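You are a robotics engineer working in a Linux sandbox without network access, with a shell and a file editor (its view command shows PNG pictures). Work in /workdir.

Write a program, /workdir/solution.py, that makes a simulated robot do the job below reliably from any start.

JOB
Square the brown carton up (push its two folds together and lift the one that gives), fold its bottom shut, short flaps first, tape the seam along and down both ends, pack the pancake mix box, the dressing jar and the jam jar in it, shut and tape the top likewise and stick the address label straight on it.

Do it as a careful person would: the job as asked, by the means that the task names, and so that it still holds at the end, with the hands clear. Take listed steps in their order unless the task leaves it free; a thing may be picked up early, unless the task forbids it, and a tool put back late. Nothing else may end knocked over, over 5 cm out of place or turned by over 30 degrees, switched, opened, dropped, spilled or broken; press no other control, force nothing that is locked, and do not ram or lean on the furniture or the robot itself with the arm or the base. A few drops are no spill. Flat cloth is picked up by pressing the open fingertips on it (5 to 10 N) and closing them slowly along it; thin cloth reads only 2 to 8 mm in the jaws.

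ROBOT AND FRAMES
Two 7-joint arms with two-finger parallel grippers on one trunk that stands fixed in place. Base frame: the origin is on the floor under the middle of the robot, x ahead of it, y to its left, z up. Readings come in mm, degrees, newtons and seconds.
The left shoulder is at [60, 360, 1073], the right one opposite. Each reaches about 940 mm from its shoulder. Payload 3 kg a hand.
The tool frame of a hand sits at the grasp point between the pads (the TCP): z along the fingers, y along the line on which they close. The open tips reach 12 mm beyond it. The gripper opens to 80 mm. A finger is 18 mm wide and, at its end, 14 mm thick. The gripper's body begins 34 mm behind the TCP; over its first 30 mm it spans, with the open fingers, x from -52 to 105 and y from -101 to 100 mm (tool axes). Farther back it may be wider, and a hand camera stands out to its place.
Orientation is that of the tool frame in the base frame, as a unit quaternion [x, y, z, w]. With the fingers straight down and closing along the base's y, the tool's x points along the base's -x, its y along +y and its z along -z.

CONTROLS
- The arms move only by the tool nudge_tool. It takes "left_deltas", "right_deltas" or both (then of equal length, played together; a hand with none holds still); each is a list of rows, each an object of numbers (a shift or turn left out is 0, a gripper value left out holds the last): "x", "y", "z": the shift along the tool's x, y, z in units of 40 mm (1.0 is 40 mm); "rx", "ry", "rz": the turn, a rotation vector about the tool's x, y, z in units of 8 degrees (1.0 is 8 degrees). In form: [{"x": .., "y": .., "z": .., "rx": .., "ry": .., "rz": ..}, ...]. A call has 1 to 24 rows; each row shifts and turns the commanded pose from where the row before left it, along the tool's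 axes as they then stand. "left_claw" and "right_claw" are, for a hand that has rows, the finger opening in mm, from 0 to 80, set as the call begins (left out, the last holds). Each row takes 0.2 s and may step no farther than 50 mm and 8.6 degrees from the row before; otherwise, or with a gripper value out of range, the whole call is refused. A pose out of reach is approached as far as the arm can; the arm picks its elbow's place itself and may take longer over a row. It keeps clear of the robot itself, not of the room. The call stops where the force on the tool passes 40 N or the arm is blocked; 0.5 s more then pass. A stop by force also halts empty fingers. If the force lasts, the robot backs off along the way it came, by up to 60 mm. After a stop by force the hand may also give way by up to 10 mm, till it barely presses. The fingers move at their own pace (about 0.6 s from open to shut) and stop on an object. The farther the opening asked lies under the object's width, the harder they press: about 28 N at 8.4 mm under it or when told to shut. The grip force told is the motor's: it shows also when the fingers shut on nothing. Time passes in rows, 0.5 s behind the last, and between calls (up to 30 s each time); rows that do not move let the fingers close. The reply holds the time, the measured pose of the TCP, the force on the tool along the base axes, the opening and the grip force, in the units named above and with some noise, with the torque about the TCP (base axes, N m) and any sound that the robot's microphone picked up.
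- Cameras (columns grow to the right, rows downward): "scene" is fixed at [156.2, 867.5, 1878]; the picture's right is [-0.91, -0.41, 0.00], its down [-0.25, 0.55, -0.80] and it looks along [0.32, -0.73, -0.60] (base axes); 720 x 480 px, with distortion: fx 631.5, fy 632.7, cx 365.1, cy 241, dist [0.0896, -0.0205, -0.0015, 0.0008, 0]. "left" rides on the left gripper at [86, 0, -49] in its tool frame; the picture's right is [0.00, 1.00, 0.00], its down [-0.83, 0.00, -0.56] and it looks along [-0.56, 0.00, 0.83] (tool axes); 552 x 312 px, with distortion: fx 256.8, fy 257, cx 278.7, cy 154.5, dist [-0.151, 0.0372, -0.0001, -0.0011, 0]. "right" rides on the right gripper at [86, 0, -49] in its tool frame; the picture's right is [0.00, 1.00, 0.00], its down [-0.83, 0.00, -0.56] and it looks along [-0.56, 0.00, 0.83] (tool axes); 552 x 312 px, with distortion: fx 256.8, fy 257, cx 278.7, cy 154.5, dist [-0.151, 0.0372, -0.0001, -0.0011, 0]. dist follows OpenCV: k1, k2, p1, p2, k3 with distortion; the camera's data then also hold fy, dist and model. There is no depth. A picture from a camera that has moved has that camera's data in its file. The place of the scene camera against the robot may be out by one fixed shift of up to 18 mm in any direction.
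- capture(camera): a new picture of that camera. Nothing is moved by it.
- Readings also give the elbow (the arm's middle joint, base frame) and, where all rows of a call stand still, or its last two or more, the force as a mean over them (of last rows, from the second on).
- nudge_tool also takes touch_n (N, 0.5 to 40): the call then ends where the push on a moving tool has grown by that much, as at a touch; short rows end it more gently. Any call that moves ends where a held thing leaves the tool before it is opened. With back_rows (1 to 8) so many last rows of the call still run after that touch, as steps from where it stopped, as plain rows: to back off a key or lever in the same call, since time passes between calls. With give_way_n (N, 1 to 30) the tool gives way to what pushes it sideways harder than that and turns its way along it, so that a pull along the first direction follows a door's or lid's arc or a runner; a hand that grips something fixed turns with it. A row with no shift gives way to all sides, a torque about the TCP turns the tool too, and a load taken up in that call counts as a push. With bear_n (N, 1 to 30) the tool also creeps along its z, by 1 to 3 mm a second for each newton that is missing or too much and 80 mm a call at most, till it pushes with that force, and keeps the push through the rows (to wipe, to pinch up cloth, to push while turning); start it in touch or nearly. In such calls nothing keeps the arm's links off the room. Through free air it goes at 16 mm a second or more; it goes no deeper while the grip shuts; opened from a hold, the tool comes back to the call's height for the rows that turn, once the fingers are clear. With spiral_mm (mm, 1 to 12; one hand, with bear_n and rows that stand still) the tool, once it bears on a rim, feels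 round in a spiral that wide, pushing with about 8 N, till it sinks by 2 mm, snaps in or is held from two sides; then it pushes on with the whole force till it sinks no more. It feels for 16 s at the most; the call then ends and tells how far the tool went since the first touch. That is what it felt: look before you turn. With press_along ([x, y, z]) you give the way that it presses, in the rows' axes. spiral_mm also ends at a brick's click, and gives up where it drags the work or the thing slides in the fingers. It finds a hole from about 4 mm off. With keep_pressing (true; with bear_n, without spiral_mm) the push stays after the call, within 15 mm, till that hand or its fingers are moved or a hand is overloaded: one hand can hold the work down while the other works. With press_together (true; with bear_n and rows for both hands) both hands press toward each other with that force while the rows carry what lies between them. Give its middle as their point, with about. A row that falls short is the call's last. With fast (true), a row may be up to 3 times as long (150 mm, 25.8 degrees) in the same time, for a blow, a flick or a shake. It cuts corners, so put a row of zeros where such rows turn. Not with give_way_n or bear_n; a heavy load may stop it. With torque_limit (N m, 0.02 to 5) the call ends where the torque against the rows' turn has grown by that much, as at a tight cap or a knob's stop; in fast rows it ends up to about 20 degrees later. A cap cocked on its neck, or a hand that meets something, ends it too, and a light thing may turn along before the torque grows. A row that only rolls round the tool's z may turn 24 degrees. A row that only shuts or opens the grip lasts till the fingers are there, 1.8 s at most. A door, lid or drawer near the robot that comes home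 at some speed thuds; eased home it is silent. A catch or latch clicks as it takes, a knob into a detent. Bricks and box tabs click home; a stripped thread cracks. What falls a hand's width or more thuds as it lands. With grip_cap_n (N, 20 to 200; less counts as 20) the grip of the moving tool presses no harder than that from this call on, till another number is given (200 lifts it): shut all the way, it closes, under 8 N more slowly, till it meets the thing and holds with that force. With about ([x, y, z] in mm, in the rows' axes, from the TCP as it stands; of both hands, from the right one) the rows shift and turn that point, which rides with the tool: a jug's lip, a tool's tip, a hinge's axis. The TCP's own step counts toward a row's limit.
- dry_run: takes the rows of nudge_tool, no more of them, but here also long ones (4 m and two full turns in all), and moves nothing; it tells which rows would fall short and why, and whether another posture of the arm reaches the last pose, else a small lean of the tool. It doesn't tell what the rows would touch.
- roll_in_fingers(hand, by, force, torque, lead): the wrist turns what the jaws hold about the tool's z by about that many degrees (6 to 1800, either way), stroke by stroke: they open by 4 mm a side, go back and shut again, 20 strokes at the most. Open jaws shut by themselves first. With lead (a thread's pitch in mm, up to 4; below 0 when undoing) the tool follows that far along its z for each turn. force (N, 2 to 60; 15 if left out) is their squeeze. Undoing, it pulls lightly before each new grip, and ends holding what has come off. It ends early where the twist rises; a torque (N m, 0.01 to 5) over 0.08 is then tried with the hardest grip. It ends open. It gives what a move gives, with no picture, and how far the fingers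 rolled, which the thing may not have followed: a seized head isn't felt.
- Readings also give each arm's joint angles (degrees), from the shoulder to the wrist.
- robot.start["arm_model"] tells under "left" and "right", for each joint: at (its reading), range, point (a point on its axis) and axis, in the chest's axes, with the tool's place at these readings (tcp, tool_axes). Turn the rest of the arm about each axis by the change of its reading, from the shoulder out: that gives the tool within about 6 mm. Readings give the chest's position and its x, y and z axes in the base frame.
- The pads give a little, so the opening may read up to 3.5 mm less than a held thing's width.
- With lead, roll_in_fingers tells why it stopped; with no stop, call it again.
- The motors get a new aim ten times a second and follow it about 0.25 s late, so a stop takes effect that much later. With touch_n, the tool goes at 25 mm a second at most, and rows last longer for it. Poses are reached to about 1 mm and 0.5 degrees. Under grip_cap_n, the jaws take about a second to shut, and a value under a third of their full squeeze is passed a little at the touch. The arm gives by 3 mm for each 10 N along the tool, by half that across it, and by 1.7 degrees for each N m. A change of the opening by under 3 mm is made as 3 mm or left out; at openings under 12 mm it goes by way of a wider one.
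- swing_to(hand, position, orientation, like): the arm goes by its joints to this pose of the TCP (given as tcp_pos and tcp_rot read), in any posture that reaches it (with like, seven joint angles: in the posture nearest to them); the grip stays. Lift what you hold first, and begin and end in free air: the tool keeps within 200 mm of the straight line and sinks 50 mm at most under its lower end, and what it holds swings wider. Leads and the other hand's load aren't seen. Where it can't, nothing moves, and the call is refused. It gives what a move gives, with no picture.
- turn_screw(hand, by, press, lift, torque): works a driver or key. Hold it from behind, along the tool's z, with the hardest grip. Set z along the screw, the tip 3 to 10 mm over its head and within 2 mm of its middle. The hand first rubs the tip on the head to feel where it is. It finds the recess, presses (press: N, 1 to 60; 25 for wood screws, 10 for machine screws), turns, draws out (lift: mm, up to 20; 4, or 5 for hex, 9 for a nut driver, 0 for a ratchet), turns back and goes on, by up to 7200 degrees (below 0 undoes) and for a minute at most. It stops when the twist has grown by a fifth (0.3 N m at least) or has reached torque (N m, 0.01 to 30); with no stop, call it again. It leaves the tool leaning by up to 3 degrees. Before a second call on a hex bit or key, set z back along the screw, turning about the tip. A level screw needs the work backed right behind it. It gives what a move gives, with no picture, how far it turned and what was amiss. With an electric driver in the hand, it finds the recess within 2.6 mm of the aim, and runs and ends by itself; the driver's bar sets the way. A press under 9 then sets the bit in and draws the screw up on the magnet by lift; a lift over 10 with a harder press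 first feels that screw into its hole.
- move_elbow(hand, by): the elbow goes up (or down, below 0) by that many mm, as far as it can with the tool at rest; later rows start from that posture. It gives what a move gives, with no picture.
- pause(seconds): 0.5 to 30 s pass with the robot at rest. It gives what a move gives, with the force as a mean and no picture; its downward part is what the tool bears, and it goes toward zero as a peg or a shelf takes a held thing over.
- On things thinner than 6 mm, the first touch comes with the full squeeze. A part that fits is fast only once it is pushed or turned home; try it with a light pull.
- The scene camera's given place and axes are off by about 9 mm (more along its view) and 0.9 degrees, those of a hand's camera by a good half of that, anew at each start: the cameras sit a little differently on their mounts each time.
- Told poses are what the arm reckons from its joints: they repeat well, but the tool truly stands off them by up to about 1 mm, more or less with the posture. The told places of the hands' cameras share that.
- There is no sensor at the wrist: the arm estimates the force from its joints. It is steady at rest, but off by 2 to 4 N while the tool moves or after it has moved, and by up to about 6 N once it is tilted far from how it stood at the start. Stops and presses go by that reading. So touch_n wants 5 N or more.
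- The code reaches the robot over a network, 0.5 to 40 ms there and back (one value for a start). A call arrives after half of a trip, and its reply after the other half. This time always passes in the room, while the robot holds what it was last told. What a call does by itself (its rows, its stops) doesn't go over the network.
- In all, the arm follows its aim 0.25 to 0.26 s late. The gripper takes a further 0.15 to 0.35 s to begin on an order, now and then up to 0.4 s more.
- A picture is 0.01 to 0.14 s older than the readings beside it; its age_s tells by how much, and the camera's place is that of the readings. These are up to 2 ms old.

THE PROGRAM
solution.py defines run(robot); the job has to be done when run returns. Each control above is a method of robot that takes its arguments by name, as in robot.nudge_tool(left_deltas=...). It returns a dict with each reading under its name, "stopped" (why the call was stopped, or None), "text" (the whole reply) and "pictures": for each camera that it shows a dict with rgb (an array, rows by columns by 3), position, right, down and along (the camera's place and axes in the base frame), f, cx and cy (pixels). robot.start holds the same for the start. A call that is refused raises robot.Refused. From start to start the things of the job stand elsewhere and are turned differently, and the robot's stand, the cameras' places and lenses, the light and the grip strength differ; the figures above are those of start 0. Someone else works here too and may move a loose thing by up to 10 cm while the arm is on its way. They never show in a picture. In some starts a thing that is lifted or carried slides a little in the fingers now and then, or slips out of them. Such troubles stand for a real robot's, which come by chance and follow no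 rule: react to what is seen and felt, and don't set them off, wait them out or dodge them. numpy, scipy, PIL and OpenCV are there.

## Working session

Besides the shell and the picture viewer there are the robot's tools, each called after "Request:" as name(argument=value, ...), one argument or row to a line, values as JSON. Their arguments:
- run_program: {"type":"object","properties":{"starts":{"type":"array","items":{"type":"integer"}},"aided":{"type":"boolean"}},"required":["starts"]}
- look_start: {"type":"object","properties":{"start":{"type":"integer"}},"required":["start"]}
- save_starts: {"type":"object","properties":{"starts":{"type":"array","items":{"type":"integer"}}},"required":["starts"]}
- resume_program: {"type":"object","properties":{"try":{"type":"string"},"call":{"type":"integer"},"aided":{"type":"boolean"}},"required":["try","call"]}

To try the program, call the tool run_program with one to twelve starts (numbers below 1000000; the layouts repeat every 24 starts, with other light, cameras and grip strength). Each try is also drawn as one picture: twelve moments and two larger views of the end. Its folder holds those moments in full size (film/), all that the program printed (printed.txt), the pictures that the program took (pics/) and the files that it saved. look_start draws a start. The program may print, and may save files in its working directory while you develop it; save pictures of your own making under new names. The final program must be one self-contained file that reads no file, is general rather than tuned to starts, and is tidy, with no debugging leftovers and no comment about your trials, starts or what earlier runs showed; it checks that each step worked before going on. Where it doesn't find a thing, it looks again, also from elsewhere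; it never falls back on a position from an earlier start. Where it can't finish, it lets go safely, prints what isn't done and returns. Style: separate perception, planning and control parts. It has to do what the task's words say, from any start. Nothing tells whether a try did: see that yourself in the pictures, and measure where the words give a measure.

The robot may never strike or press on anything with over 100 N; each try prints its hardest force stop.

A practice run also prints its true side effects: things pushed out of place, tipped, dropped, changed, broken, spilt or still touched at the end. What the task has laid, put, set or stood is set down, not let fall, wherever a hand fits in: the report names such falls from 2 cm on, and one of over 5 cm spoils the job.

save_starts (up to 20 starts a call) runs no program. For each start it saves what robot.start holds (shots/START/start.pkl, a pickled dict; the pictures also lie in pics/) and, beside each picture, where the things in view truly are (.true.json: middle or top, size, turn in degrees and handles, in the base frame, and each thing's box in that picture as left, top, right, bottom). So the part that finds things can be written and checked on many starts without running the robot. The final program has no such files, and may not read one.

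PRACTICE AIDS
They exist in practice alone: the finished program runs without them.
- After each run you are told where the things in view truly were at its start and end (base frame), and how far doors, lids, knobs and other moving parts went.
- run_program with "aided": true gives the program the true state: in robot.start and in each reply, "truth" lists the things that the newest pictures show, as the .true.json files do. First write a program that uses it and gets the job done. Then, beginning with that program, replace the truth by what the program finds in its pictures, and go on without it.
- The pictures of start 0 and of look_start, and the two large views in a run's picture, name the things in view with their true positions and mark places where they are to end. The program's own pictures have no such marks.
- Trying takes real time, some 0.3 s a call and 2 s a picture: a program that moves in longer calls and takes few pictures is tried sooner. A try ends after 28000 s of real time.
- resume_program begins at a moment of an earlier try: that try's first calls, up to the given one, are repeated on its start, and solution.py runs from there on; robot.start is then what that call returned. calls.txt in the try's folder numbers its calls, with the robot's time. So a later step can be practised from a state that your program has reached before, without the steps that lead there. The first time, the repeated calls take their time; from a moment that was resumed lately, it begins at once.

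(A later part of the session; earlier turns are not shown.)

```bash
cd /workdir && cat src/20_pictures.py
```

```text
# =============================================================================================
# Perception: pictures, and outlines that are fitted to them
# =============================================================================================

GREY, BROWN, YELLOW, GREEN, RED, ORANGE, WHITE, DARK, CREAM, ANY = range(10)
COLOURS = {             # hue, saturation, and brightness against the table's: limits for none, full, full, none
    GREY: (None, (-1, 0, 0.08, 0.14), (0.4, 0.6, 1.25, 1.5)),
    BROWN: ((14, 23, 42, 50), (0.22, 0.33, 0.72, 0.85), (0.1, 0.25, 8, 9)),
    YELLOW: ((36, 42, 95, 110), (0.07, 0.16, 1, 2), (0.6, 0.9, 8, 9)),
    GREEN: ((70, 90, 150, 170), (0.08, 0.18, 1, 2), (0.1, 0.25, 8, 9)),
    RED: ((-25, -14, 10, 18), (0.16, 0.3, 1, 2), (0.3, 0.6, 8, 9)),
    ORANGE: ((10, 18, 38, 45), (0.12, 0.26, 1, 2), (0.5, 0.8, 8, 9)),
    WHITE: (None, (-1, 0, 0.1, 0.2), (1.05, 1.25, 8, 9)),
    DARK: (None, (-1, 0, 0.3, 0.5), (-1, 0, 0.6, 0.8)),
    CREAM: (None, (0, 0.04, 0.25, 0.35), (0.8, 1.05, 8, 9)),
    ANY: (None, None, None),
}


def shifted(pose, change, about=None):
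    """A pose shifted along x and y and turned about the upright through a point."""
    about, spin = pose.p if about is None else about, turn(Z, change[2])
    return Pose(about + spin @ (pose.p - about) + level(change), spin @ pose.R)


class Outline:
    """Points on the edges of faces, each with the edge's direction, the way into the face and the face's colour."""

    def __init__(self, points, along, inward, colours):
        self.points, self.along, self.inward, self.colours = points, along, inward, colours

    @staticmethod
    def join(outlines):
        return Outline(*(np.concatenate(parts) for parts in zip(*(vars(outline).values() for outline in outlines))))

    @staticmethod
    def lines(corners, colour, spacing=9, normal=Z):
        """Edges from corner to corner, anticlockwise round a face."""
        edges = []
        for a, b in zip(np.array(corners[:-1], float), np.array(corners[1:], float)):
            count = max(2, round(np.linalg.norm(b - a) / spacing))
            along = np.tile(unit(b - a), (count, 1))
            edges.append(Outline(a + np.outer((np.arange(count) + 0.5) / count, b - a), along, np.cross(normal, along), np.full(count, colour)))
        return Outline.join(edges)

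    @staticmethod
    def rectangle(x, y, z, colour, spacing=9):
        return Outline.lines([(x[i], y[j], z) for i, j in ((0, 0), (1, 0), (1, 1), (0, 1), (0, 0))], colour, spacing)

    @staticmethod
    def circle(middle, radius, colour, count=28):
        outward = np.array([heading(360 * k / count) for k in range(count)])
        return Outline(middle + radius * outward, np.cross(Z, outward), -outward, np.full(count, colour))

    def placed(self, pose):
        return Outline(pose.outer(self.points), self.along @ pose.R.T, self.inward @ pose.R.T, self.colours)

    def part(self, chosen):
        return Outline(*(values[chosen] for values in vars(self).values()))


class View:
    """A picture of a hand's camera, with its colours measured against the table's grey."""

    def __init__(self, picture, mount, table_points):
        left, _, right = np.linalg.svd(np.column_stack([picture[axis] for axis in ('right', 'down', 'along')]))
        self.told = Pose(picture['position'], left @ right)
        self.camera = self.told @ mount
        self.focus, self.middle = vec(picture['f'], picture['fy']), vec(picture['cx'], picture['cy'])
        self.lens = picture['dist']
        self.rgb = cv2.GaussianBlur(picture['rgb'].astype(np.float32), (0, 0), 0.7)
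        self.clear = self.mask(picture['hiding'])
        self.rgb /= self.table_colour(table_points)
        hue, saturation, brightness = cv2.split(cv2.cvtColor(self.rgb, cv2.COLOR_RGB2HSV))
        self.shares = np.ones((len(COLOURS), *hue.shape), np.float32) * self.clear
        for colour, limits in COLOURS.items():
            for values, limit in zip((wrap(hue), saturation, brightness), limits):
                self.shares[colour] *= np.interp(values, limit, (0, 1, 1, 0)) if limit else 1

    def project(self, points, camera=None):
        local = (camera or self.camera).inner(points)
        flat = np.clip(local[..., :2] / np.maximum(local[..., 2:], 1), -3, 3)
        x, y, (k1, k2, p1, p2, k3) = flat[..., 0], flat[..., 1], self.lens
        r = x * x + y * y
        radial = 1 + r * (k1 + r * (k2 + r * k3))
        bent = np.stack([x * radial + 2 * p1 * x * y + p2 * (r + 2 * x * x), y * radial + p1 * (r + 2 * y * y) + 2 * p2 * x * y], -1)
        return bent * self.focus + self.middle

    def scale(self, points):
        """Pixels to the mm."""
        return self.focus[0] / np.maximum((points - self.camera.p) @ self.camera.z, 40)

    def mask(self, balls):
        """1 where the picture is not hidden by these balls."""
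        clear = np.zeros(self.rgb.shape[:2], np.float32)
        clear[3:-3, 3:-3] = 1
        for ball in balls[self.camera.inner(balls[:, :3])[:, 2] > balls[:, 3]]:
            rim = Pose(ball[:3], axes(ball[:3] - self.camera.p, self.camera.y)).outer(Outline.circle(0 * Z, ball[3] + 2, ANY).points)
            cv2.fillPoly(clear, [self.project(rim).astype(np.int32)], 0)
        return clear

    def pixel(self, uv):
        return (np.clip(uv[..., 1] + 0.5, 0, self.rgb.shape[0] - 1).astype(int),
                np.clip(uv[..., 0] + 0.5, 0, self.rgb.shape[1] - 1).astype(int))

    def share(self, colour, uv):
        return self.shares[(colour, *self.pixel(uv))]

    def table_colour(self, points):
        """The table is the coolest of the light surfaces at these points."""
        pixels = self.pixel(self.project(points))
        colours = self.rgb[pixels][self.clear[pixels] > 0] + 1
        if len(colours) < 30:
            colours = self.rgb[self.clear > 0][::50] + 1
        colours = colours[colours[:, 1] > 0.6 * np.percentile(colours[:, 1], 75)]
        coolness = colours[:, 2] / colours[:, 0]
        return np.median(colours[coolness >= np.percentile(coolness, 95) - 0.06], axis=0)

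    def shows(self, points, solids):
        """Which points are in the picture and not behind a solid."""
        shown = self.share(ANY, self.project(points)) > 0
        for solid in solids:
            start = solid.pose.inner(points)
            sight = solid.pose.inner(self.camera.p) - start + 1e-9
            cuts = np.array([(side * (solid.half - 0.6) - start) / sight for side in (-1, 1)])
            enters, leaves = cuts.min(axis=0).max(axis=1), cuts.max(axis=0).min(axis=1)
            shown &= (enters > leaves) | (leaves < 0) | (enters > 1)
        return shown

    def weights(self, points):
        """Edges that fall together in the picture share one weight."""
        uv = self.project(points).astype(np.float32)
        return 1 / np.exp(-np.square(uv[:, None] - uv).sum(axis=-1) / 50).sum(axis=1)

    def trace(self, points, along, inward):
        """Where edge points lie in the picture, and the ways out of their faces there."""
        uv = self.project(points)
        direction = self.project(points + along) - uv
        normal = direction[..., ::-1] * (1, -1) / (np.linalg.norm(direction, axis=-1, keepdims=True) + 1e-9)
        return uv, normal * np.where((normal * (self.project(points + inward) - uv)).sum(axis=-1, keepdims=True) > 0, -1, 1)

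    def evidence(self, points, along, inward, colours, slack):
        """How much each edge point has its colour within and another one without, slack mm from it."""
        uv, normal = self.trace(points, along, inward)
        across = normal * np.maximum(1.6, slack * self.scale(points))[..., None]
        within, without = self.rgb[self.pixel(uv - across)], self.rgb[self.pixel(uv + across)]
        contrast = np.abs(within - without).sum(axis=-1) / (within + without + 0.2).sum(axis=-1)
        return self.share(colours, uv - across) * self.share(ANY, uv + across) * np.tanh(contrast / 0.1)

    def unevenness(self, points):
        """How much the colours at some points of one face differ."""
        colours = self.rgb[self.pixel(self.project(points))]
        usual = np.median(colours, axis=0) if len(points) else np.ones(3)
        return np.tanh((np.abs(colours - usual).sum(axis=1) / usual.sum() / 0.25) ** 2) @ self.weights(points)

    def edges(self, outline, reach):
        """For each edge point the clearest edge within reach pixels: its place, its normal and how clear it is."""
        uv, normal = self.trace(outline.points, outline.along, outline.inward)
        offsets = np.arange(-reach - 3, reach + 3.1, 0.5)
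        line = uv[:, None] + normal[:, None] * offsets[:, None]
        profile = sum(cv2.remap(self.rgb, (line + normal[:, None, ::-1] * (aside, -aside)).astype(np.float32), None, cv2.INTER_LINEAR)
                      for aside in (-1.5, 0, 1.5))
        slope = np.linalg.norm(profile[:, 2:] - profile[:, :-2], axis=-1) / 3
        before, peak, after = slope[:, 4:-6], slope[:, 5:-5], slope[:, 6:-4]
        clearness = np.tanh(peak / 0.08) * (peak >= np.maximum(before, after)) * self.share(outline.colours[:, None], line[:, 2:-10])
        best = (np.arange(len(uv)), (clearness * (1 - 0.4 * (offsets[6:-6] / reach) ** 2)).argmax(axis=1))
        finer = (after - before)[best] / (4 * (2 * peak - before - after)[best] + 1e-9)
        return uv + normal * (offsets[6:-6][best[1]] + np.clip(finer, -0.25, 0.25))[:, None], normal, clearness[best]


def search(sights, about, shifts, turns, step):
    """The change (x, y, turn about a point) with which a thing suits the views best.

    sights lists each view with the thing's outline and the weights of its points; step is that of the shifts."""
    changes = np.array([(*shift[:2], angle) for shift in shifts for angle in turns], float)
    steps = vec(step, step, turns[1] - turns[0] if len(turns) > 1 else 0)
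    around = np.unique(np.array(list(itertools.product((-1, 0, 1), repeat=3))) * (steps > 0), axis=0)

    def suits(changes):
        spins, total = np.array([turn(Z, angle).T for angle in changes[:, 2]]), 0
        for view, outline, weights in sights:
            points, along, inward = np.stack([outline.points - about, outline.along, outline.inward])[:, None] @ spins
            points = points + about + (changes * (1, 1, 0))[:, None]
            total += (view.evidence(points, along, inward, outline.colours, 0.8 * steps[0]) * weights).sum(axis=1)
        return total
    while True:
        scores = np.concatenate([suits(changes[first:first + 2000]) for first in range(0, len(changes), 2000)])
        changes = changes[np.argsort(-scores)[:24]]
        if steps[0] <= 2.5:
            return changes[0]
        steps /= 2
        changes = np.unique((changes[:, None] + around * steps).reshape(-1, 3), axis=0)


def adjust(model, spreads, views, shown, reaches=(4, 3, 2, 2)):
    """Fits the changes of a model to the edges in the views, and tells for each view which edge points agree.

    model(changes) gives the outline and the cameras; shown tells which of its points each view shows."""
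    changes, spreads = np.zeros(len(spreads)), np.array(spreads, float)
    used = [k for k in range(len(views)) if shown[k].any()]
    for reach in reaches if used else ():
        outline, cameras = model(changes)
        for view, camera in zip(views, cameras):
            view.camera = camera
        found = [views[k].edges(outline.part(shown[k]), reach) for k in used]
        places, normals, clearness = (np.concatenate(parts) for parts in zip(*found))

        def misses(changes):
            outline, cameras = model(changes)
            return ((np.vstack([views[k].project(outline.points[shown[k]], cameras[k]) for k in used]) - places) * normals).sum(axis=1)
        miss = misses(changes)
        slopes = np.column_stack([misses(changes + 0.1 * one) - miss for one in np.eye(len(changes))]) / 0.1
        step = np.zeros(len(changes))
        for width in (reach, reach / 2, reach / 3, reach / 3):
            weights = clearness / (1 + ((miss + slopes @ step) / width) ** 2) ** 2
            step = -np.linalg.solve(slopes.T * weights @ slopes + np.diag(4 / spreads ** 2),
                                    slopes.T * weights @ miss + 4 * changes / spreads ** 2)
        changes = changes + step
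    agreeing = np.zeros(np.shape(shown), bool)
    if used:
        agreeing[np.array(shown)] = (clearness > 0.3) & (np.abs(miss + slopes @ step) < 1.5)
    return changes, agreeing
```

```bash
cd /workdir && cat src/25_eyes.py
```

```text
# =============================================================================================
# Perception: the things
# =============================================================================================

def jar_look(colour):
    return Outline.circle(62.8 * Z, 24.2, colour), JAR_HEIGHT * Z, colour, 0


def gun_outline():
    """The ring of the roll, the top of the handle and the end of the roller."""
    hub = vec(36.6, 10.7, 54.1)
    core = Outline.circle(hub, 38.1, ORANGE)
    handle = Outline.lines([(-34, -7.5, 43.5), (-151.4, -7.5, 43.5), (-151.4, -26.8, 43.5), (-34, -26.8, 43.5)], RED, 7)
    return Outline.join([Outline(core.points, core.along, -core.inward, core.colours), Outline.circle(hub, 53.6, ORANGE), handle,
                         Outline.circle(vec(141.6, -50.9, 54.2), 12, DARK, 10)])


HANDLE_DEPTH = 33          # before the camera, when the gun is held
LABEL_OUTLINE = Outline.rectangle((-58, 58), (-38.2, 38.2), 0.8, WHITE)
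LABEL_MIDDLE = LABEL_END + X * LABEL_LENGTH / 2
LOOKS = {               # each thing's outline, a point on it with its colour, and how far it may be turned on the table
    PANCAKE: (Outline.rectangle((-52.8, 52.8), (-27, 27), 40.7, YELLOW), PANCAKE_SIZE[2] * Z, YELLOW, 90),
    DRESSING: jar_look(GREEN),
    JAM: jar_look(RED),
    GUN: (gun_outline(), GUN_HUB, RED, 180),
    FEEDER: (LABEL_OUTLINE.placed(Pose(LABEL_MIDDLE)), LABEL_MIDDLE, WHITE, 75),
    LABEL: (LABEL_OUTLINE, 0 * Z, WHITE, 90),
    LEAFLET: (Outline.lines([(-5, 210, 190), (-69.6, 210, 5), (-69.6, -210, 5), (-5, -210, 190)], CREAM, 20, vec(-0.94, 0, 0.33)),
              vec(-30, 0, 90), ANY, 20),
    TABLE: (Outline.rectangle((-TABLE_DEPTH / 2, TABLE_DEPTH / 2), (-TABLE_WIDTH / 2, TABLE_WIDTH / 2), 0, GREY, 45), 0 * Z, ANY, 0),
}


TAPE_OUTLINE = Outline.join([Outline.lines([(-side * LENGTH / 2, -side * TAPE_WIDTH / 2, 0.3), (side * LENGTH / 2, -side * TAPE_WIDTH / 2, 0.3)], ORANGE)
                             for side in (-1, 1)])
RESTING_FLAPS = ((0, 0, 0, 0), (0, 55, 0, 55), (0, 88, 52, 88), SPRUNG, (-68, 0, -68, 0))
FLAP_FACE = np.array([(x, face * CARD / 2, z) for x in range(-60, 61, 20) for z in (12, 29, 46, 63) for face in (-1, 1)])


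@functools.lru_cache()
def plate_outline(wall, flap):
    """Both faces of a wall, or of a flap without its hinge."""
    half, height = (WIDTH / 2, SHORT_HINGE) if wall % 2 else (LENGTH / 2, LONG_HINGE)
    corners = ([(2 - half, 0), (2 - half, FLAP), (half - 2, FLAP), (half - 2, 0)] if flap
               else [(-half, -height), (-half, height), (half, height), (half, -height), (-half, -height)])
    return Outline.join([Outline.lines([(x, face * CARD / 2, z) for x, z in corners], BROWN, 12, Y) for face in (-1, 1)])


def carton_outline(carton):
    """The walls and the upper flaps, and the lower ones too while it lies.  Of taped flaps the tape shows best."""
    ends = [end for end in (1, -1) if not (carton.taped if end > 0 else carton.stands())]
    return Outline.join([plate_outline(k, False).placed(carton.wall(k)) for k in range(4)]
                        + [plate_outline(k, True).placed(carton.flap(k, end=end)) for k in range(4) for end in ends]
                        + [TAPE_OUTLINE.placed(carton.lid())] * carton.taped)


def variants(carton):
    """Other ways in which the carton's creases may have come to rest."""
    if carton.lies() and carton.skew > 10:
        return [carton.sheared(skew) for skew in range(2, 135, 11)]
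    return [carton.changed(upper=upper) for upper in RESTING_FLAPS if carton.stands() and carton.upper != SHUT]


def grid(reach_x, reach_y, step):
    return np.array([(x, y, 0) for x in np.arange(-(reach_x // step), reach_x // step + 1) * step
                     for y in np.arange(-(reach_y // step), reach_y // step + 1) * step], float)


class Eyes:
    """Keeps the room up to date from the pictures of the hands' cameras."""

    def __init__(self, room):
        self.room = room
        self.mounts = dict.fromkeys(HANDS, Pose((0, 0, 0)))

    def view(self, picture):
        table = self.room.places.get(TABLE, BEFORE_ROBOT)
        return View(picture, self.mounts[picture['hand']], table.outer(grid(TABLE_DEPTH / 2 - 10, TABLE_WIDTH / 2 - 10, 12)))

    def outline(self, name, thing):
        return carton_outline(thing) if name == CARTON else LOOKS[name][0].placed(thing)

    def shown(self, name, thing, view):
        """Which points of a thing's outline a view should show.  The red and green edges are round and show only as contours."""
        outline = self.outline(name, thing)
        solids = self.room.solids(name, TABLE) + (thing.solids() if name == CARTON else [])
        contour = (outline.inward * (outline.points - view.camera.p)).sum(axis=1) < 15
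        return view.shows(outline.points, solids) & (contour | ~np.isin(outline.colours, (RED, GREEN)))

    def spots(self, name, views, colour, height, step):
        """The points over the table, and not on other things, at which some view shows a thing's colour."""
        points = self.room.places[TABLE].outer(grid(TABLE_DEPTH / 2, TABLE_WIDTH / 2, step)) * (1, 1, 0) + height * Z
        alike = [Solid(solid.pose, 2 * solid.half + 30)
                 for solid in self.room.solids(name, CARTON, *(other for other in LOOKS if LOOKS[other][2] != colour))]

        def coloured(view):
            behind = points + (points - view.camera.p) * (height - BEFORE_ROBOT.p[2]) / (view.camera.p[2] - height)
            return view.share(colour, view.project(points)) * view.shows(behind, alike)
        points = points[np.max([coloured(view) for view in views], axis=0) > 0.5]
        return points[clearance(points[:, None] - 20 * Z, self.room.solids(name, TABLE, CARTON)) > 0]

    def seek(self, name, views, guess, reach=2000, step=8):
        """Looks for a thing within reach of a guessed place.  Returns its place, or None."""
        outline, anchor, colour, freedom = LOOKS[name]
        about = guess.outer(anchor)
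        shifts = grid(reach, reach, step) if colour == ANY else self.spots(name, views, colour, about[2], step) - about
        shifts = shifts[np.linalg.norm(shifts, axis=1) <= reach]
        if not len(shifts):
            return None
        turns = span(-freedom, freedom, math.degrees(1.4 * step / np.linalg.norm(outline.points - anchor, axis=1).max())) if freedom else [0]
        place = shifted(guess, search([(view, outline.placed(guess), 1) for view in views], about, shifts, turns, step), about)
        shown, cameras = [self.shown(name, place, view) for view in views], [view.camera for view in views]
        change, agreeing = adjust(lambda change: (outline.placed(shifted(place, change)), cameras), (9, 9, 5 if freedom else 0.01), views, shown)
        self.report(name, shifted(place, change), views, shown, agreeing)
        return shifted(place, change) if agreeing.sum() >= max(9, (0.25 if len(views) > 1 else 0.45) * np.sum(shown)) else None

    def report(self, *_):
        pass

    @staticmethod
    def seek_table(views, step=12):
        """The place at which the table would cover most of the grey that the views show, and least else; or None."""
        choices, points = [], grid(600, 816, step).reshape(1 + 1200 // step, -1, 3)
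        near = np.linalg.norm(points, axis=-1) < 280
        for yaw in span(-60, 60, 3):
            frame = Pose.upright(BEFORE_ROBOT.p, yaw)
            pixels = [view.project(frame.outer(points)) for view in views]
            grey, seen = (sum(view.share(colour, uv) for view, uv in zip(views, pixels)) for colour in (GREY, ANY))
            covered = near * cv2.blur((grey - 0.3 * seen) / np.maximum(seen, 1), (TABLE_WIDTH // step, TABLE_DEPTH // step),
                                      borderType=cv2.BORDER_CONSTANT)
            choices.append((covered.max(), frame @ Pose(points.reshape(-1, 3)[covered.argmax()])))
        share, place = max(choices, key=lambda choice: choice[0])
        return place if share > 0.05 else None

    def survey(self, pictures):
        """Finds what it can of the table and the things on it.  Returns whether that is all of them."""
        room, table = self.room, self.seek_table([self.view(picture) for picture in pictures])
        if table is None:
            return False
        room.places.clear()
        room.places[TABLE] = table
        views = [self.view(picture) for picture in pictures]
        for name in (LEAFLET, FEEDER, GUN, *GOODS):
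            place = (self.seek(name, views, table @ Pose((TABLE_DEPTH / 2 - 70, TABLE_WIDTH / 4, 0)), 130, 16) if name == LEAFLET
                     else self.seek(name, views, table))
            if place:
                room.places[name] = place
        room.carton, share = self.seek_flat(views, Carton.lying(table, 2), 60)
        return len(room.places) == len(SHAPES) and share > 0.25

    def seek_flat(self, views, guess, freedom):
        """Looks for the flat carton all over the table."""
        about = guess.floor().at(0, -WIDTH / 2, 2 * CARD)
        shifts = self.spots(CARTON, views, BROWN, about[2], 20) - about
        if not len(shifts):
            return guess, 0
        rim = Outline.rectangle((-ON_FLAPS, ON_FLAPS), (-LENGTH / 2 - WIDTH, LENGTH / 2), 2 * CARD, BROWN, 25).placed(guess.floor())
        change = search([(view, rim, 1) for view in views], about, shifts, span(-freedom, freedom, 6), 20)
        return self.fit_carton(guess.changed(pose=shifted(guess.pose, change, about)), views)

    def calibrate(self, pictures):
        """Finds how the right camera truly sits on its mount, so that all things agree in all pictures."""
        views, room = [self.view(picture) for picture in pictures], self.room
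        things, mount = {**room.places, CARTON: room.carton}, self.mounts['right']

        def changed(changes):
            moved = {name: thing.changed(pose=shifted(thing.pose, change)) if name == CARTON else shifted(thing, change)
                     for (name, thing), change in zip(things.items(), changes[6:].reshape(-1, 3))}
            return moved, mount @ Pose(changes[:3], from_rotvec(np.radians(changes[3:6])))

        def model(changes):
            moved, mount = changed(changes)
            return Outline.join([self.outline(*item) for item in moved.items()]), [view.told @ mount for view in views]
        shown = [np.concatenate([self.shown(name, thing, view) for name, thing in things.items()]) for view in views]
        spreads = [5] * 3 + [0.6] * 3 + [value for name in things for value in (9, 9, 0.01 if name in (DRESSING, JAM) else 3)]
        changes, agreeing = adjust(model, spreads, views, shown, (12, 10, 8, 6, 4, 3, 2, 2))
        moved, self.mounts['right'] = changed(changes)
        self.report('all', model(changes)[0], views, shown, agreeing)
        room.carton = moved.pop(CARTON)
        room.places.update(moved)

    def locate(self, name, picture, reach=170):
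        place = self.seek(name, [self.view(picture)], self.room.places[name], reach, 6)
        if place:
            self.room.places[name] = place
        return place is not None

    def seek_label(self, picture):
        return self.seek(LABEL, [self.view(picture)], self.room.carton.lid() @ Pose((0, LABEL_ASIDE, 0)), 80, 6)

    def gun_sinking(self, picture):
        """How far the gun has slid out of the fingers: its handle passes right under the camera and narrows as it goes."""
        red, green, blue = cv2.split(cv2.blur(picture['rgb'][20:60, 130:-130].astype(np.float32), (3, 3)))
        width = np.median([np.ptp(np.flatnonzero(row)) if row.any() else 0 for row in red > 1.7 * np.maximum(green, blue)])
        return picture['f'] * (HANDLE_WIDTH - 1) / (width + 1) - HANDLE_DEPTH + self.mounts['right'].p[2]

    def glance(self, view):
        """Notes where things have gone that a view should show and does not."""
        for name, place in self.room.places.items():
            shown = self.shown(name, place, view)
            if name not in (TABLE, LEAFLET) and shown.mean() > 0.4 and not self.room.carton.holds(place):
                outline = self.outline(name, place).part(shown)
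                if view.evidence(*vars(outline).values(), 6).mean() < 0.35:
                    found = self.seek(name, [view], place, 130)
                    if found and found.distance_to(place) > 12:
                        self.room.places[name] = found

    def fit_carton(self, carton, views):
        """The carton near a guess that suits the views best, and the share of its edges that they bear out."""
        flaps, skew = carton.stands() and carton.upper != SHUT, carton.skew > 10 and SHUT not in (carton.upper, carton.lower)
        cameras = [view.camera for view in views]

        def changed(changes):
            moved = carton.changed(pose=shifted(carton.pose, changes), upper=carton.upper + changes[3:7] * flaps)
            return moved.sheared(carton.skew + changes[7] * skew)
        shown = [self.shown(CARTON, carton, view) for view in views]
        changes, agreeing = adjust(lambda changes: (carton_outline(changed(changes)), cameras), (9, 9, 4, 6, 6, 6, 6, 5), views, shown)
        self.report(CARTON, changed(changes), views, shown, agreeing)
        return changed(changes), agreeing.sum() / max(40, np.sum(shown))

    def suits(self, carton, views):
        """How well the views bear out those edges of a carton that they should show."""
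        outlines = [carton_outline(carton).part(self.shown(CARTON, carton, view)) for view in views]
        return sum((view.evidence(*vars(outline).values(), 2) - 0.25) @ view.weights(outline.points) for view, outline in zip(views, outlines))

    def seek_carton(self, carton, views, reach, step):
        outlines = [carton_outline(carton).part(self.shown(CARTON, carton, view)) for view in views]
        sights = [(view, outline, view.weights(outline.points)) for view, outline in zip(views, outlines)]
        change = search(sights, carton.pose.p, grid(reach, reach, step), span(-reach / 5, reach / 5, step / 2.5), step)
        return carton.changed(pose=shifted(carton.pose, change))

    def seek_flaps(self, carton, views):
        """The carton with the angles of the flaps that suit the views best."""
        walls, angles = ((LEFT, RIGHT), range(0, 61, 4)) if carton.upper == SHUT else ((LEFT, RIGHT, FAR, NEAR), range(-81, 91, 3))
        for wall in walls if carton.stands() and not carton.taped else ():
            def score(guess):
                face = guess.flap(wall).outer(FLAP_FACE)
                return (self.suits(guess, views) - sum(view.unevenness(face[view.shows(face, guess.solids())]) for view in views) / 2
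                        - abs(guess.upper[wall] - self.room.carton.upper[wall]) / 15)
            carton = max((carton.with_flap(wall, angle) for angle in (carton.upper[wall], *angles)), key=score)
        return carton

    def seek_among(self, guesses, views):
        """The carton that the best of some guesses leads to, and the share of its edges that the views bear out."""
        guess = max((self.seek_carton(guess, views, 110, 10) for guess in guesses), key=lambda guess: self.suits(guess, views))
        return self.fit_carton(self.seek_carton(self.seek_flaps(guess, views), views, 10, 5), views)

    def inspect(self, pictures, others=()):
        """Finds the carton near where it is expected.  One picture is enough only if it shows it just as expected."""
        carton, views = self.room.carton, [self.view(picture) for picture in pictures]
        found, share = self.seek_flat(views, carton, 30) if carton.skew < 10 else self.seek_among([carton], views)
        if len(views) == 1:
            if share < 0.62 or found.pose.distance_to(carton.pose) > 15 or np.abs(np.subtract(found.upper, carton.upper)).max() > 15:
                return False
        elif share < 0.62 and (others or variants(carton)):
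            fits = (found, share), self.seek_among([*others, *variants(carton)], views)
            found, share = max(fits, key=lambda fit: self.suits(fit[0], views))
        if share < 0.44:
            return False
        self.room.carton = found
        self.glance(views[-1])
        return True
```

```bash
cd /workdir && cat dev/harness.py dev/fake.py; cat tmp/hw.py; cat tmp/a.py; cat tmp/fk.sh
```

```text
import time, json, pickle, traceback
np.set_printoptions(precision=1, suppress=True, linewidth=200)
_print = print
def print(*a):
    with open('log.txt', 'a') as f: _print(*a, file=f)
    if a and str(a[0]) in ('FAIL', 'DONE'): _print(*a)
TRUE_NAMES = {GUN: 'red tape gun', LABEL: 'address label'}
pk = lambda P: P and (P.p, P.R)
def packed_room(room):
    c = room.carton
    return dict(places={k: pk(v) for k, v in room.places.items()}, centred=1, carton=c and dict(pose=pk(c.pose), upper=c.upper, lower=c.lower, skew=c.skew, taped=c.taped))
class Logger(Eyes):
    def attach(s, job):
        s.job, s.T, s.n, s.tally, s.calls = job, {}, 0, '', 0; b = job.body; ask = b.ask
        def asked(control, **k):
            rep = ask(control, **k); s.calls += 1
            if rep.get('pictures'): s.T = {t['name']: t for t in rep.get('truth', [])}
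            if rep['stopped'] and 'touch_n' not in k: print('    stopped', str(rep['stopped'])[:90], 'call', s.calls, *[(h[0], b.pose(h).p, b.force(h), b.opening(h), b.joints(h)[0].round()) for h in HANDS if h + '_deltas' in k or k.get('hand') == h])
            if 'short' in rep['text']: print('    SHORT', [l[:200] for l in rep['text'].split('\n') if 'short' in l], rep.get('left_joint angles'), rep.get('right_joint angles'))
            if 'thud' in rep['text']: print('    THUD t%.0f' % rep['clock'])
            elif any(l.startswith('heard') and 'rip' not in l for l in rep['text'].split('\n')): print('    heard t%.0f' % rep['clock'], [l[:100] for l in rep['text'].split('\n') if l.startswith('heard')])
            return rep
        b.ask = asked
    def report(s, name, thing, views, shown, agreeing): s.tally += ' %s %d/%d' % (name[:4], agreeing.sum(), np.sum(shown))
    def keep(s, kind, name, views, prior):
        s.n += 1; j = s.job
        vs = [{**{k: v for k, v in view.items() if k != 'rgb'}, 'png': cv2.imencode('.png', view['rgb'])[1]} for view in views]
        pickle.dump(dict(kind=kind, name=name, views=vs, prior=prior, after=packed_room(s.room), truth=s.T, mount=pk(s.mounts['right']), home=pk(j.gun_home), holding=j.holding,
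                         tool=pk(j.body.pose('right')), q={h: j.body.joints(h) for h in HANDS}, w={h: j.body.opening(h) for h in HANDS}, opening=j.body.opening('right'), clock=j.body.reading['clock']), open('look%03d.pkl' % s.n, 'wb'))
        out = '  %3d t%.0f' % (s.n, j.body.reading['clock']); return out
    def off(s, name):
        t, P = s.T.get(TRUE_NAMES.get(name, name)), s.room.places.get(name)
        if not t or not P: return ''
        return 'err(%.1f %.1f %.1f)%s' % (*(P.p[:2] - t['centre'][:2]), 0 if 'jar' in name else wrap(P.yaw - t['yaw'], 90), ' TILT %s' % t['tilt'] if t['tilt'] else '')
    def carton_off(s):
        c = s.room.carton; F = [t for n, t in s.T.items() if n.endswith('flap') and 'pivot' in t]; W = [t for n, t in s.T.items() if n.endswith('wall')]
        if not F: return ''
        keys = [(k, e) for k in range(4) for e in (1, -1)]; H = np.array([c.flap(k, end=e).p for k, e in keys]); idx = [np.linalg.norm(H - t['pivot'], axis=1).argmin() for t in F]
        d = np.mean([H[i] - t['pivot'] for t, i in zip(F, idx)], axis=0); up = {keys[i][0]: t['now'] for t, i in zip(F, idx) if keys[i][1] > 0}
        return 'err%s true %s%s' % (d, ' '.join('%.0f' % up[k] if k in up else '-' for k in range(4)) if c.stands() else '', ' skew %.1f' % (180 - W[0]['now'] if 'back' in W[0]['name'] else W[0]['now']) if W else '')
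    def survey(s, views):
        s.tally = ''; prior = packed_room(s.room); ok = Eyes.survey(s, views)
        print(s.keep('survey', None, views, prior) if not ok else ' ', 'survey', len(views), ok, s.tally); return ok
    def calibrate(s, views):
        s.tally = ''; prior = packed_room(s.room); Eyes.calibrate(s, views); m = s.mounts['right']
        print(s.keep('calibrate', None, views, prior), len(views), s.tally, 'mount', m.p, np.degrees(to_rotvec(m.R)), *['%s %s %.0f' % (n[:4], P.p[:2], P.yaw) for n, P in s.room.places.items()])
    def moved(s, prior, but):
        return ' '.join('GLANCE %s %s' % (n, P.p[:2] - prior['places'][n][0][:2]) for n, P in s.room.places.items() if n != but and np.abs(P.p - prior['places'][n][0]).max() > 1)
    def locate(s, name, view, *a):
        s.tally = ''; prior = packed_room(s.room); ok = Eyes.locate(s, name, view, *a); P = s.room.places[name]; by = np.linalg.norm(P.p - prior['places'][name][0])
        print(s.keep('locate', name, [view], prior), view['hand'][0], '' if ok else 'MISS', s.tally, P.p[:2], round(P.yaw), s.off(name), 'BY %.0f' % by if by > 8 else '', s.moved(prior, name)); return ok
    def seek_label(s, view):
        s.tally = ''; P = Eyes.seek_label(s, view); t = s.T.get('address label'); lid = s.room.carton.lid()
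        print(s.keep('label', LABEL, [view], packed_room(s.room)), s.tally, t and (lid.inner(t['centre']), wrap(t['yaw'] - lid.yaw, 90), t['tilt'])); return P
    def inspect(s, views, *a):
        s.tally = ''; prior = packed_room(s.room); ok = Eyes.inspect(s, views, *a); c = s.room.carton; P = c.floor() if c.lies() else c.pose if c.stands() else pivot(c, 0); by = np.linalg.norm(c.pose.p - prior['carton']['pose'][0])
        print(s.keep('inspect', None, views, prior), '' if ok else 'MISS', s.tally, P.p[:2], '%.1f' % P.yaw, np.round(c.upper).astype(int) if c.stands() else '', '%.1f' % c.skew, s.carton_off(), 'BY %.0f' % by if by > 8 else '', s.moved(prior, None)); return ok
JOBS = []
def dev_job(robot, resume=None):
    job = Job(robot); JOBS.append(job); job.eyes = Logger(job.room); job.eyes.attach(job); b = job.body
    if resume:
        b.rest(); b.aim = {h: b.pose(h) for h in HANDS}; d = resume['after']; c = d['carton']
        job.room.places.update({n: Pose(*P) for n, P in d['places'].items()}); job.room.carton = Carton(Pose(*c['pose']), c['upper'], c['lower'], c['skew'], c.get('taped', False))
        job.eyes.mounts['right'] = Pose(*resume['mount']); job.gun_home = resume['home'] and Pose(*resume['home']); job.holding = resume['holding']
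    return job
def st(job, tag=''):
    b = job.body; print(tag, 't%.0f' % b.reading['clock'], *[f"{h[0].upper()} {b.pose(h).p} F{b.force(h)} w{b.opening(h)}" for h in HANDS])
def chk(job, tag=''):
    b = job.body; F = [b.force(h) for h in HANDS]; b.picture('scene'); print('   ', tag, job.eyes.carton_off(), *F)
def snap(job, tag):
    b = job.body; F = [b.force(h) for h in HANDS]; view = job.picture(); e = job.eyes; t = e.T.get('red tape gun' if 'right' in job.taken else 'address label')
    print(e.keep('snap', tag, [view], None), tag, *F, b.opening('right'), 'rips %d snaps %d' % (b.sounds.count('rip'), b.sounds.count('snap')), t and (b.pose('right').inner(t['centre']), t['tilt']))
def note(tag, e):
    if tag != 'trouble': return print('  NOTE', tag, e)
    J = JOBS[-1]; print(J.eyes.keep('trouble', str(e), [], None), 'state', *[J.body.joints(h)[0].round() for h in HANDS])
    print('  TROUBLE', e, [(f.name, f.lineno) for f in traceback.extract_tb(e.__traceback__)[1:] if f.name not in ('go', 'move', 'expect')])
def steps(job, first=0, last=99):
    for k, (task, step) in list(enumerate(job.steps()))[first:last + 1]:
        print('==', k, step.__name__, round(job.body.reading['clock']), 'call', job.eyes.calls)
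        try: complaint = job.attempt(step)
        except Exception as e: complaint = traceback.format_exc()
        if complaint: print('FAIL', complaint); st(job); job.body.picture('scene'); return
    if last > 90: job.let_go(); print('DONE', round(job.body.reading['clock']))

def ends(job):
    c = job.room.carton; lid = c.lid()
    for az, sl, x in ((lid.yaw + 10, 55, -108), (lid.yaw + 165, 38, 108)):
        for a, s in ((0, 0), (-25, 0), (25, -8), (-50, -8)):
            if possible(lambda: job.mover.reach('right', [viewpoint(lid.at(x, 0, -45), az + a, sl + s, 230)], claw=80)):
                print(job.eyes.keep('end', 'near' if x < 0 else 'far', [job.picture()], None), 'end', x); break
def watch_tape(job):
    b = job.body; move, roll, close = b.move, job.roll_tape, job.close; state = dict(on=False)
    def moved(paths, **k):
        b.ROWS = 2 if state['on'] and 'right' in paths and k.get('step') == 3 else 24
        try: return move(paths, **k)
        finally: b.ROWS = 24
    ask = b.ask; marks = []
    def asked(control, **k):
        n = len(b.sounds); rep = ask(control, **k)
        if state['on'] and b.sounds[n:]:
            r = job.room.carton.lid().inner((b.pose('right') @ GUN_HOLD.inverse()).outer(GUN_ROLLER)); marks.append('%s(%.0f,%.0f)' % (''.join(w[0] for w in b.sounds[n:]), r[0], r[2]))
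        return rep
    def rolled(*a):
        state['on'] = True; marks.clear()
        try: return roll(*a)
        finally: state['on'] = False; print('  NOTE marks', *marks)
    def closed():
        close(); ends(job)
    closed.__name__ = 'close'
    b.move, b.ask, job.roll_tape, job.close = moved, asked, rolled, closed
"""kinematic stand-in: python3 dev/fake.py layout [steps]"""
import sys, glob, pickle, json, time, traceback
exec(compile(''.join(open(f).read() for f in sorted(glob.glob('/workdir/src/*.py'))), '/workdir/tmp/all.py', 'exec'))
open('/workdir/tmp/all.py', 'w').write(''.join(open(f).read() for f in sorted(glob.glob('/workdir/src/*.py'))))
np.set_printoptions(precision=0, suppress=True, linewidth=200)
class Fake:
    class Refused(Exception): pass
    def __init__(s, layout):
        s.start = d = pickle.load(open(f'/workdir/shots/{layout}/start.pkl', 'rb'))
        chest = Pose(d['chest position'], np.array(d['chest axes'], float).T)
        s.arms = {h: Arm(d['arm_model'][h], chest) for h in HANDS}
        s.q = {h: np.array([d[h + '_joint angles']], float) for h in HANDS}; s.w = {h: 80. for h in HANDS}
        s.cmd = {h: s.pose(h) for h in HANDS}; s.t = 0; s.calls = 0; s.reset(); s.start.update(s.reply())
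    def reset(s): s.margin = {h: (99, 0) for h in HANDS}; s.gap = 999; s.room = {h: (999, '') for h in HANDS}; s.swings = 0
    def pose(s, h): p, R, *_ = s.arms[h].chain(s.q[h]); return Pose(p[0], R[0])
    def reply(s):
        r = dict(stopped=None, text='heard: snap rip rip rip rip', clock=s.t); s.calls += 1
        for h in HANDS:
            P = s.pose(h); v = to_rotvec(P.R); a = np.linalg.norm(v) + 1e-12
            r.update({h + '_tcp_pos': P.p, h + '_tcp_rot': [*(v / a * math.sin(a / 2)), math.cos(a / 2)], h + '_contact_force': [0, 0, 0], h + '_width': s.w[h], h + '_joint angles': s.q[h][0]})
        return r
    def watch(s):
        B = {h: s.arms[h].balls(s.q[h], s.job.mover.loads[h]) for h in HANDS}
        (a, ra), (b, rb) = B['left'], B['right']
        D = np.linalg.norm(a[0][:, None] - b[0][None], axis=2) - ra[:, None] - rb[None]
        if D.min() < s.gap: s.gap = D.min(); s.where = [f.lineno for f in traceback.extract_stack() if f.filename.endswith('all.py')][:2], [int(i) for i in np.unravel_index(D.argmin(), D.shape)]
        for h in HANDS:
            m = np.minimum(s.q[h] - s.arms[h].limits[:, 0], s.arms[h].limits[:, 1] - s.q[h])[0]; s.margin[h] = min(s.margin[h], (round(m.min()), int(m.argmin()) + 1))
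            n = 6 + len(HAND_BALLS)
            for name, P in s.job.room.places.items():
                s.room[h] = min(s.room[h], (round(float(clearance(B[h][0][0][:n], [x.placed(P) for x in SHAPES[name]], B[h][1][:n]))), name[:5]))
    def nudge_tool(s, **k):
        hs = [h for h in HANDS if h + '_deltas' in k]
        for h in hs: s.w[h] = k.get(h + '_claw', s.w[h]); s.w[h] += 9 * (s.w[h] == KNOB_WIDTH - 9)
        for i in range(len(k[hs[0] + '_deltas'])):
            for h in hs:
                r = k[h + '_deltas'][i]; g = lambda n: r.get(n, 0)
                s.cmd[h] = s.cmd[h] @ Pose(vec(g('x'), g('y'), g('z')) * 40, from_rotvec(np.radians(vec(g('rx'), g('ry'), g('rz')) * 8)))
                for _ in range(3): s.q[h] = np.clip(s.arms[h].nearer(s.q[h], s.cmd[h])[0], s.arms[h].limits[:, 0] - [0, 0, 0, 6, 0, 0, 0], s.arms[h].limits[:, 1])
            s.t += 0.2
            if i % 2 == 0 or i == len(k[hs[0] + '_deltas']) - 1: s.watch()
        s.t += 0.6; return s.reply()
    def swing_to(s, hand, position, orientation, like):
        *ax, w = orientation; n = np.linalg.norm(ax) + 1e-12
        s.cmd[hand] = Pose(position, from_rotvec(np.array(ax) / n * 2 * math.atan2(n, w))); s.q[hand] = np.array([like]); s.t += 4; s.swings += 1; return s.reply()
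    def dry_run(s, **k): return dict(text='')
    def pause(s, seconds): s.t += seconds; return s.reply()
    def capture(s, camera): return dict(s.reply(), pictures={camera: {}})
def truth(layout):
    T = {}
    for f in glob.glob(f'/workdir/shots/{layout}/pics/*true.json') + glob.glob(f'/workdir/runs/005_start{layout}/truth.json') + glob.glob(f'/workdir/dev/truth{layout}.json'):
        d = json.load(open(f))
        for t in d if isinstance(d, list) else d['things']: T[t['name']] = t
    for f in sorted(glob.glob(f'/workdir/runs/0[78]*_start{layout}/look00[12].pkl')):
        for k, t in pickle.load(open(f, 'rb'))['truth'].items():
            if k == 'red tape gun': T.setdefault(k, t)
    return T
class FakeEyes:
    def __init__(s, room, layout): s.room, s.layout = room, layout
    def survey(s, views):
        T = truth(s.layout); P = s.room.places
        P.update({TABLE: Pose((792, -331, 740)), LEAFLET: Pose((971, -120, 740)), GUN: Pose.upright((917, -606, 740), 90)})
        L = T['address label']; P[FEEDER] = Pose.upright(vec(*L['centre'][:2], 740) + heading(L['yaw'] + 90) * 26, L['yaw'] + 90)
        for n, k in [(GUN, 'red tape gun'), (LEAFLET, LEAFLET)] + [(g, g) for g in GOODS]:
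            if k in T: P[n] = Pose.upright((*T[k]['centre'][:2], 740), 0 if 'jar' in n else T[k]['yaw'] + 90 * (n == LEAFLET))
        t = T['brown carton inside']; s.room.carton = Carton.lying(Pose.upright(vec(*t['top'][:2], 740) + heading(t['yaw'] + 90) * 45, t['yaw'] + 90), 2)
        return True
    def calibrate(s, views): s.n = len(views)
    def locate(s, name, view): return True
    def inspect(s, views, *a): return True
    def gun_sinking(s, p): return 0
    def seek_label(s, p): return s.room.carton.lid()
def expect(condition, complaint):
    if not condition and any(w in complaint for w in ('reach', 'no way')): raise Trouble(complaint)
def lab(*a): pass
snap = st = chk = lab
def note(k, t): k == 'trouble' and print('  trouble', t)
def why(job, hand, path, handled=(), extra=NO_LOAD, q=None):
    arm = job.mover.arms[hand]; q = arm.postures(path[0]) if q is None else q
    if not len(q): print('   no posture at', path[0].p); return
    trail, margin = arm.follow(q, path)
    for i in np.argsort(-margin)[:3]:
        tr = trail[:, i]; m = np.minimum(tr - arm.limits[:, 0], arm.limits[:, 1] - tr); k, j = np.unravel_index(m.argmin(), m.shape)
        mid, rad = arm.balls(tr, extra); out = []
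        things = {n: [x.placed(P) for x in SHAPES[n]] for n, P in job.room.places.items()}; things[CARTON] = job.room.carton.solids()
        for n, S in things.items():
            if n in handled: continue
            d = np.min([(x.distance(mid) - rad)[:, :len(rad) - len(extra) * x.support] for x in S if not x.support or len(S) == 1] or [np.full((1, 1), 999)], axis=0) if n != TABLE else (S[0].distance(mid) - rad)[:, :len(rad) - len(extra)]
            a, b = np.unravel_index(d.argmin(), d.shape)
            if d.min() < 15: out.append('%s %.0f step %d ball %d' % (n, d.min(), a, b))
        print('   q', q[i], 'arm %.0f' % arm.room(tr[:, None], [], extra, job.mover.other_arm(hand))[0], 'margin %.0f j%d at %d/%d' % (margin[i], j + 1, k, len(tr)), out)
_reach = Mover.reach
def reach(self, hand, path, handled=(), claw=None, step=45, beside=None, later=()):
    try: return _reach(self, hand, path, handled, claw, step, beside, later)
    except Trouble:
        job = self.body.robot.job; ex = np.vstack([self.loads[hand], finger_balls(self.body.opening(hand))])
        if len(path) > 1 or '-v' in sys.argv:
            print('  no way', hand, self.body.aim[hand].p, '->', path[0].p, 'other gap', len(self.arms[hand].postures(path[0])) and self.arms[hand].room(self.arms[hand].postures(path[0])[None], [], ex, self.other_arm(hand)).max(initial=-999)); why(job, hand, list(path), handled, ex); why(job, hand, list(path)[:1] * 2, (), ex)
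            if '-v' in sys.argv:
                R = Routes(self.arms[hand], self.body.joints(hand), self.body.aim[hand], self.room.solids(), ex, self.other_arm(hand)); print('  from', R.q)
                for hgt in (1040,):
                    lifted, hover = (pose.at_height(max(hgt, pose.p[2])) for pose in (R.start, path[0]))
                    for cr in R.direct(lifted, hover): why(job, hand, [R.start] + cr + list(path), (), ex, R.q)
        raise
Mover.reach = reach
def make(layout):
    robot = Fake(layout); job = robot.job = Job(robot); job.eyes = FakeEyes(job.room, layout); job.planner.job = job; return robot, job
STEPS = 'survey square_up stand_up close return_gun turn_over open_out pack gather close return_gun label'.split()
_carry = Job.carry
def carry(job, name, plan):
    _carry(job, name, plan); job.body.robot.moves.append(name[0] + ('' if job.room.places[name].p[2] < 742 else '*'))
Job.carry = carry
_drag = Planner.gun_dragging
def drag(s, way):
    t = time.time(); path, pinched = _drag(s, way); lean = math.degrees(math.acos(-path[2].z[2]))
    s.job.body.robot.moves.append('G%s%d/%d(%.0f,%.0f,l%.0f,%.0fs)' % ('' if pinched else 'F', len(path) - 3, len(way), way[0].distance_to(way[-1]), wrap(way[-1].yaw - way[0].yaw), lean, time.time() - t)); return path, pinched
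Planner.gun_dragging = drag
_take = Job.take
def take(job, hand, name, grasp, width, claw):
    _take(job, hand, name, grasp, width, claw); job.body.robot.w[hand] = width
Job.take = take
def save(job, layout, k):
    r = job.body.robot; pk = lambda P: (P.p, P.R); c = job.room.carton
    pickle.dump((r.q, r.w, {h: pk(r.cmd[h]) for h in HANDS}, {n: pk(P) for n, P in job.room.places.items()}, c and (pk(c.pose), c.upper, c.lower, c.skew, c.taped), job.gun_home and pk(job.gun_home), job.holding), open(f'/workdir/tmp/st/{layout}_{k}.pkl', 'wb'))
def load(layout, k):
    r, job = make(layout); r.q, r.w, cmd, places, c, home, job.holding = pickle.load(open(f'/workdir/tmp/st/{layout}_{k}.pkl', 'rb'))
    r.cmd = {h: Pose(*cmd[h]) for h in HANDS}; job.body.aim = dict(r.cmd); job.body.reading.update(r.reply()); job.gun_home = home and Pose(*home); r.moves = []
    job.room.places.update({n: Pose(*P) for n, P in places.items()}); job.room.carton = c and Carton(Pose(*c[0]), *c[1:]); return r, job
def from_look(run, n, q=None, key='after'):
    d = pickle.load(open(glob.glob(f'/workdir/runs/{run}/look{n:03d}.pkl')[0], 'rb')); r, job = make(int(run.split('start')[1]) % 24); s = d[key]; c = s['carton']; r.moves = []
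    job.room.places.update({n: Pose(*P) for n, P in s['places'].items()}); job.room.carton = Carton(Pose(*c['pose']), c['upper'], c['lower'], c['skew'])
    job.gun_home = d['home'] and Pose(*d['home']); job.holding = d['holding']
    if 'q' in d: r.q, r.w = dict(d['q']), dict(d['w'])
    else:
        for h, P in (('left', PARKS['left']), ('right', Pose(*d['tool']))):
            Q = r.arms[h].postures(P); r.q[h] = Q[[np.abs(Q[:, [2, 4]]).sum(axis=1).argmin()]]
    r.q.update({h: np.array([v], float) for h, v in (q or {}).items()}); sync(r, job); return r, job
def sync(r, job): r.cmd = {h: r.pose(h) for h in HANDS}; job.body.aim = dict(r.cmd); job.body.reading.update(r.reply())
if __name__ == '__main__':
    quiet = '-q' in sys.argv
    for arg in [a for a in sys.argv[1:] if a[0] != '-']:
        layout, first, last = ([int(a) for a in arg.split(':')] + [0, 99])[:3] if ':' not in arg else ([int(a) for a in arg.split(':')] * 1 + [int(arg.split(':')[1])])[:3]
        robot, job = load(layout, first) if first else make(layout)
        for k, name in list(enumerate(STEPS))[first:last + 1]:
            save(job, layout, k); layout_ = layout
            robot.reset(); t = time.time(); robot.moves = getattr(robot, 'moves', [])
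            try: getattr(job, name)()
            except Trouble as e:
                print('%d:%d' % (layout, k), name, 'TROUBLE', e, [(f.name, f.lineno) for f in traceback.extract_tb(e.__traceback__)[1:]]); break
            bad = min(m[0] for m in robot.margin.values()) < 10 or robot.gap < -2 or min(r[0] for r in robot.room.values()) < -1
            if bad or not quiet: print('%d:%d' % (layout, k), '%-9s t%4.0f n%3d cpu%3.0f swings %d gap %3.0f' % (name, robot.t, robot.calls, time.time() - t, robot.swings, robot.gap), *robot.margin.values(), *robot.room.values(), robot.where if robot.gap < 5 else '')
        print(layout, 'end', round(robot.t), robot.calls, *robot.moves)
exec(open('/workdir/dev/see.py').read())
import re
def handle_edges(view):
    """depths of the handle under the camera at both ends of its visible part"""
    slope = np.linalg.norm(cv2.Sobel(view.rgb, cv2.CV_32F, 1, 0, ksize=1), axis=2)
    clear = np.tanh(slope / 0.3)
    shares = np.linspace(0, 1, 40)[:, None]
    sights = vec(0, -0.56, 1) + shares * vec(0, 1.08, 0)
    ends = []
    for side in (-1, 1):
        choices = np.array(list(itertools.product(np.arange(0.16, 0.5, 0.002), np.arange(0.08, 0.24, 0.002))))
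        x = side * (choices[:, :1] * (1 - shares.T) + choices[:, 1:] * shares.T)
        uv = view.project(sights + x[..., None] * X, Pose((0, 0, 0)))
        score = (cv2.remap(clear, uv.astype(np.float32), None, cv2.INTER_LINEAR) * (0.3 + view.share(RED, uv - (4 * side, 0)))).mean(axis=1)
        ends.append(choices[score.argmax()])
    depth = 21 / (ends[0] + ends[1])
    P = sights[[0, -1]] * depth[:, None]
    x, z = 86 - 0.83 * P[:, 1] - 0.56 * P[:, 2], -49 - 0.56 * P[:, 1] + 0.83 * P[:, 2]
    k = (z[1] - z[0]) / (x[1] - x[0])
    return z[0] - k * x[0], z[0] + k * (-183 - x[0]), ends
def sunk_pic(d, clock):
    pass
if __name__ == '__main__':
  for d in sorted(glob.glob('runs/082_start*'))+['runs/078_start1','runs/078_start3','runs/078_start15']:
    row=''
    for l in open(d+'/log.txt'):
        m=re.match(r'\s*(\d+) t\d+ (far|top|near) \[.*?\] \[(.*?)\] ([\d.]+) .*array\(\[(.*?)\]\), (\d+)',l)
        if m:
            v=look(d+'/look%03d.pkl'%int(m.group(1)))['views'][0]; v['hiding']=np.zeros((0,4))
            view=View(v,Pose((0,0,0)),np.zeros((1,3))); view.rgb=cv2.GaussianBlur(v['rgb'].astype(np.float32),(0,0),0.7)/130
            a,b,e=handle_edges(view)
            row+=' | z%4.1f %s: %5.1f %5.1f'%(float(m.group(5).split(',')[2]),m.group(6),a+14,b+14)
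            if m.group(2)=='near': print('%-8s'%d[5:].replace('start',''),row); row=''
exec(open('/workdir/dev/fake.py').read().split("if __name__")[0]); exec(open('/workdir/dev/top.py').read())
r,job=from_look('082_start3',82); p=job.planner; lid=job.room.carton.lid(); R,L=r.arms['right'],r.arms['left']; q0=r.q['right']; print(q0)
for LABEL_ASIDE in (36,-36):
  for cam in (1,-1):
    path=label_laying(lid,cam); back=[path[-1].raised(4).backed(40),path[-1].raised(70).backed(40)]
    Q=R.postures(path[0]); rt=R.rate(Q,path+back,job.room.solids(CARTON),finger_balls(0)); peel=R.best_rating(label_peeling(job.room.places[FEEDER],cam),job.room.solids(FEEDER),finger_balls(0))
    print('aside',LABEL_ASIDE,'cam',cam,'lay %.0f peel %.0f'%(rt.max(),peel),Q[rt.argmax()])
    tr=R.follow(Q[[rt.argmax()]],path)[0]; other=R.balls(tr[-1],finger_balls(12)); other=(other[0],other[1]+6*(other[1]>45))
    out=[]
    for az,lean,tw in itertools.product((60,75,90,105,120),(30,40,50),(0,90,180,270)):
        Rm=leaning(heading(az),lean)@turn(Z,tw); P=Pose.touching(lid.at(36,LABEL_ASIDE,-5),Rm,12*Z-9*np.array([cos(tw),-sin(tw),0]))
        pp=[P.raised(60),P]; q=L.postures(pp[0],30)
        if not len(q): continue
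        a=L.rate(q,pp,job.room.solids(CARTON),finger_balls(0),other); k=a.argmax(); t=L.follow(q[[k]],pp)[0]
        out.append((round(a[k]),az,lean,tw,round(L.room(t,[],finger_balls(0),other)[0]),round(hand_room([P.raised(14)],job.room.carton.solids())), round(L.margin(t).min())))
    print('  ',sorted(out)[::-1][:7])
#!/bin/bash
cd /workdir; export OMP_NUM_THREADS=1
L=(${@:-0 1 2 3 5 7 8 9 10 11 12 14 15 16 17 18 19 20 21 22 23}); n=${#L[@]}; h=$((n/2))
python3 dev/fake.py -q ${L[@]:0:$h} > tmp/f1.txt 2>&1 & python3 dev/fake.py -q ${L[@]:$h} > tmp/f2.txt 2>&1; wait
cat tmp/f1.txt tmp/f2.txt | cut -c1-220
```

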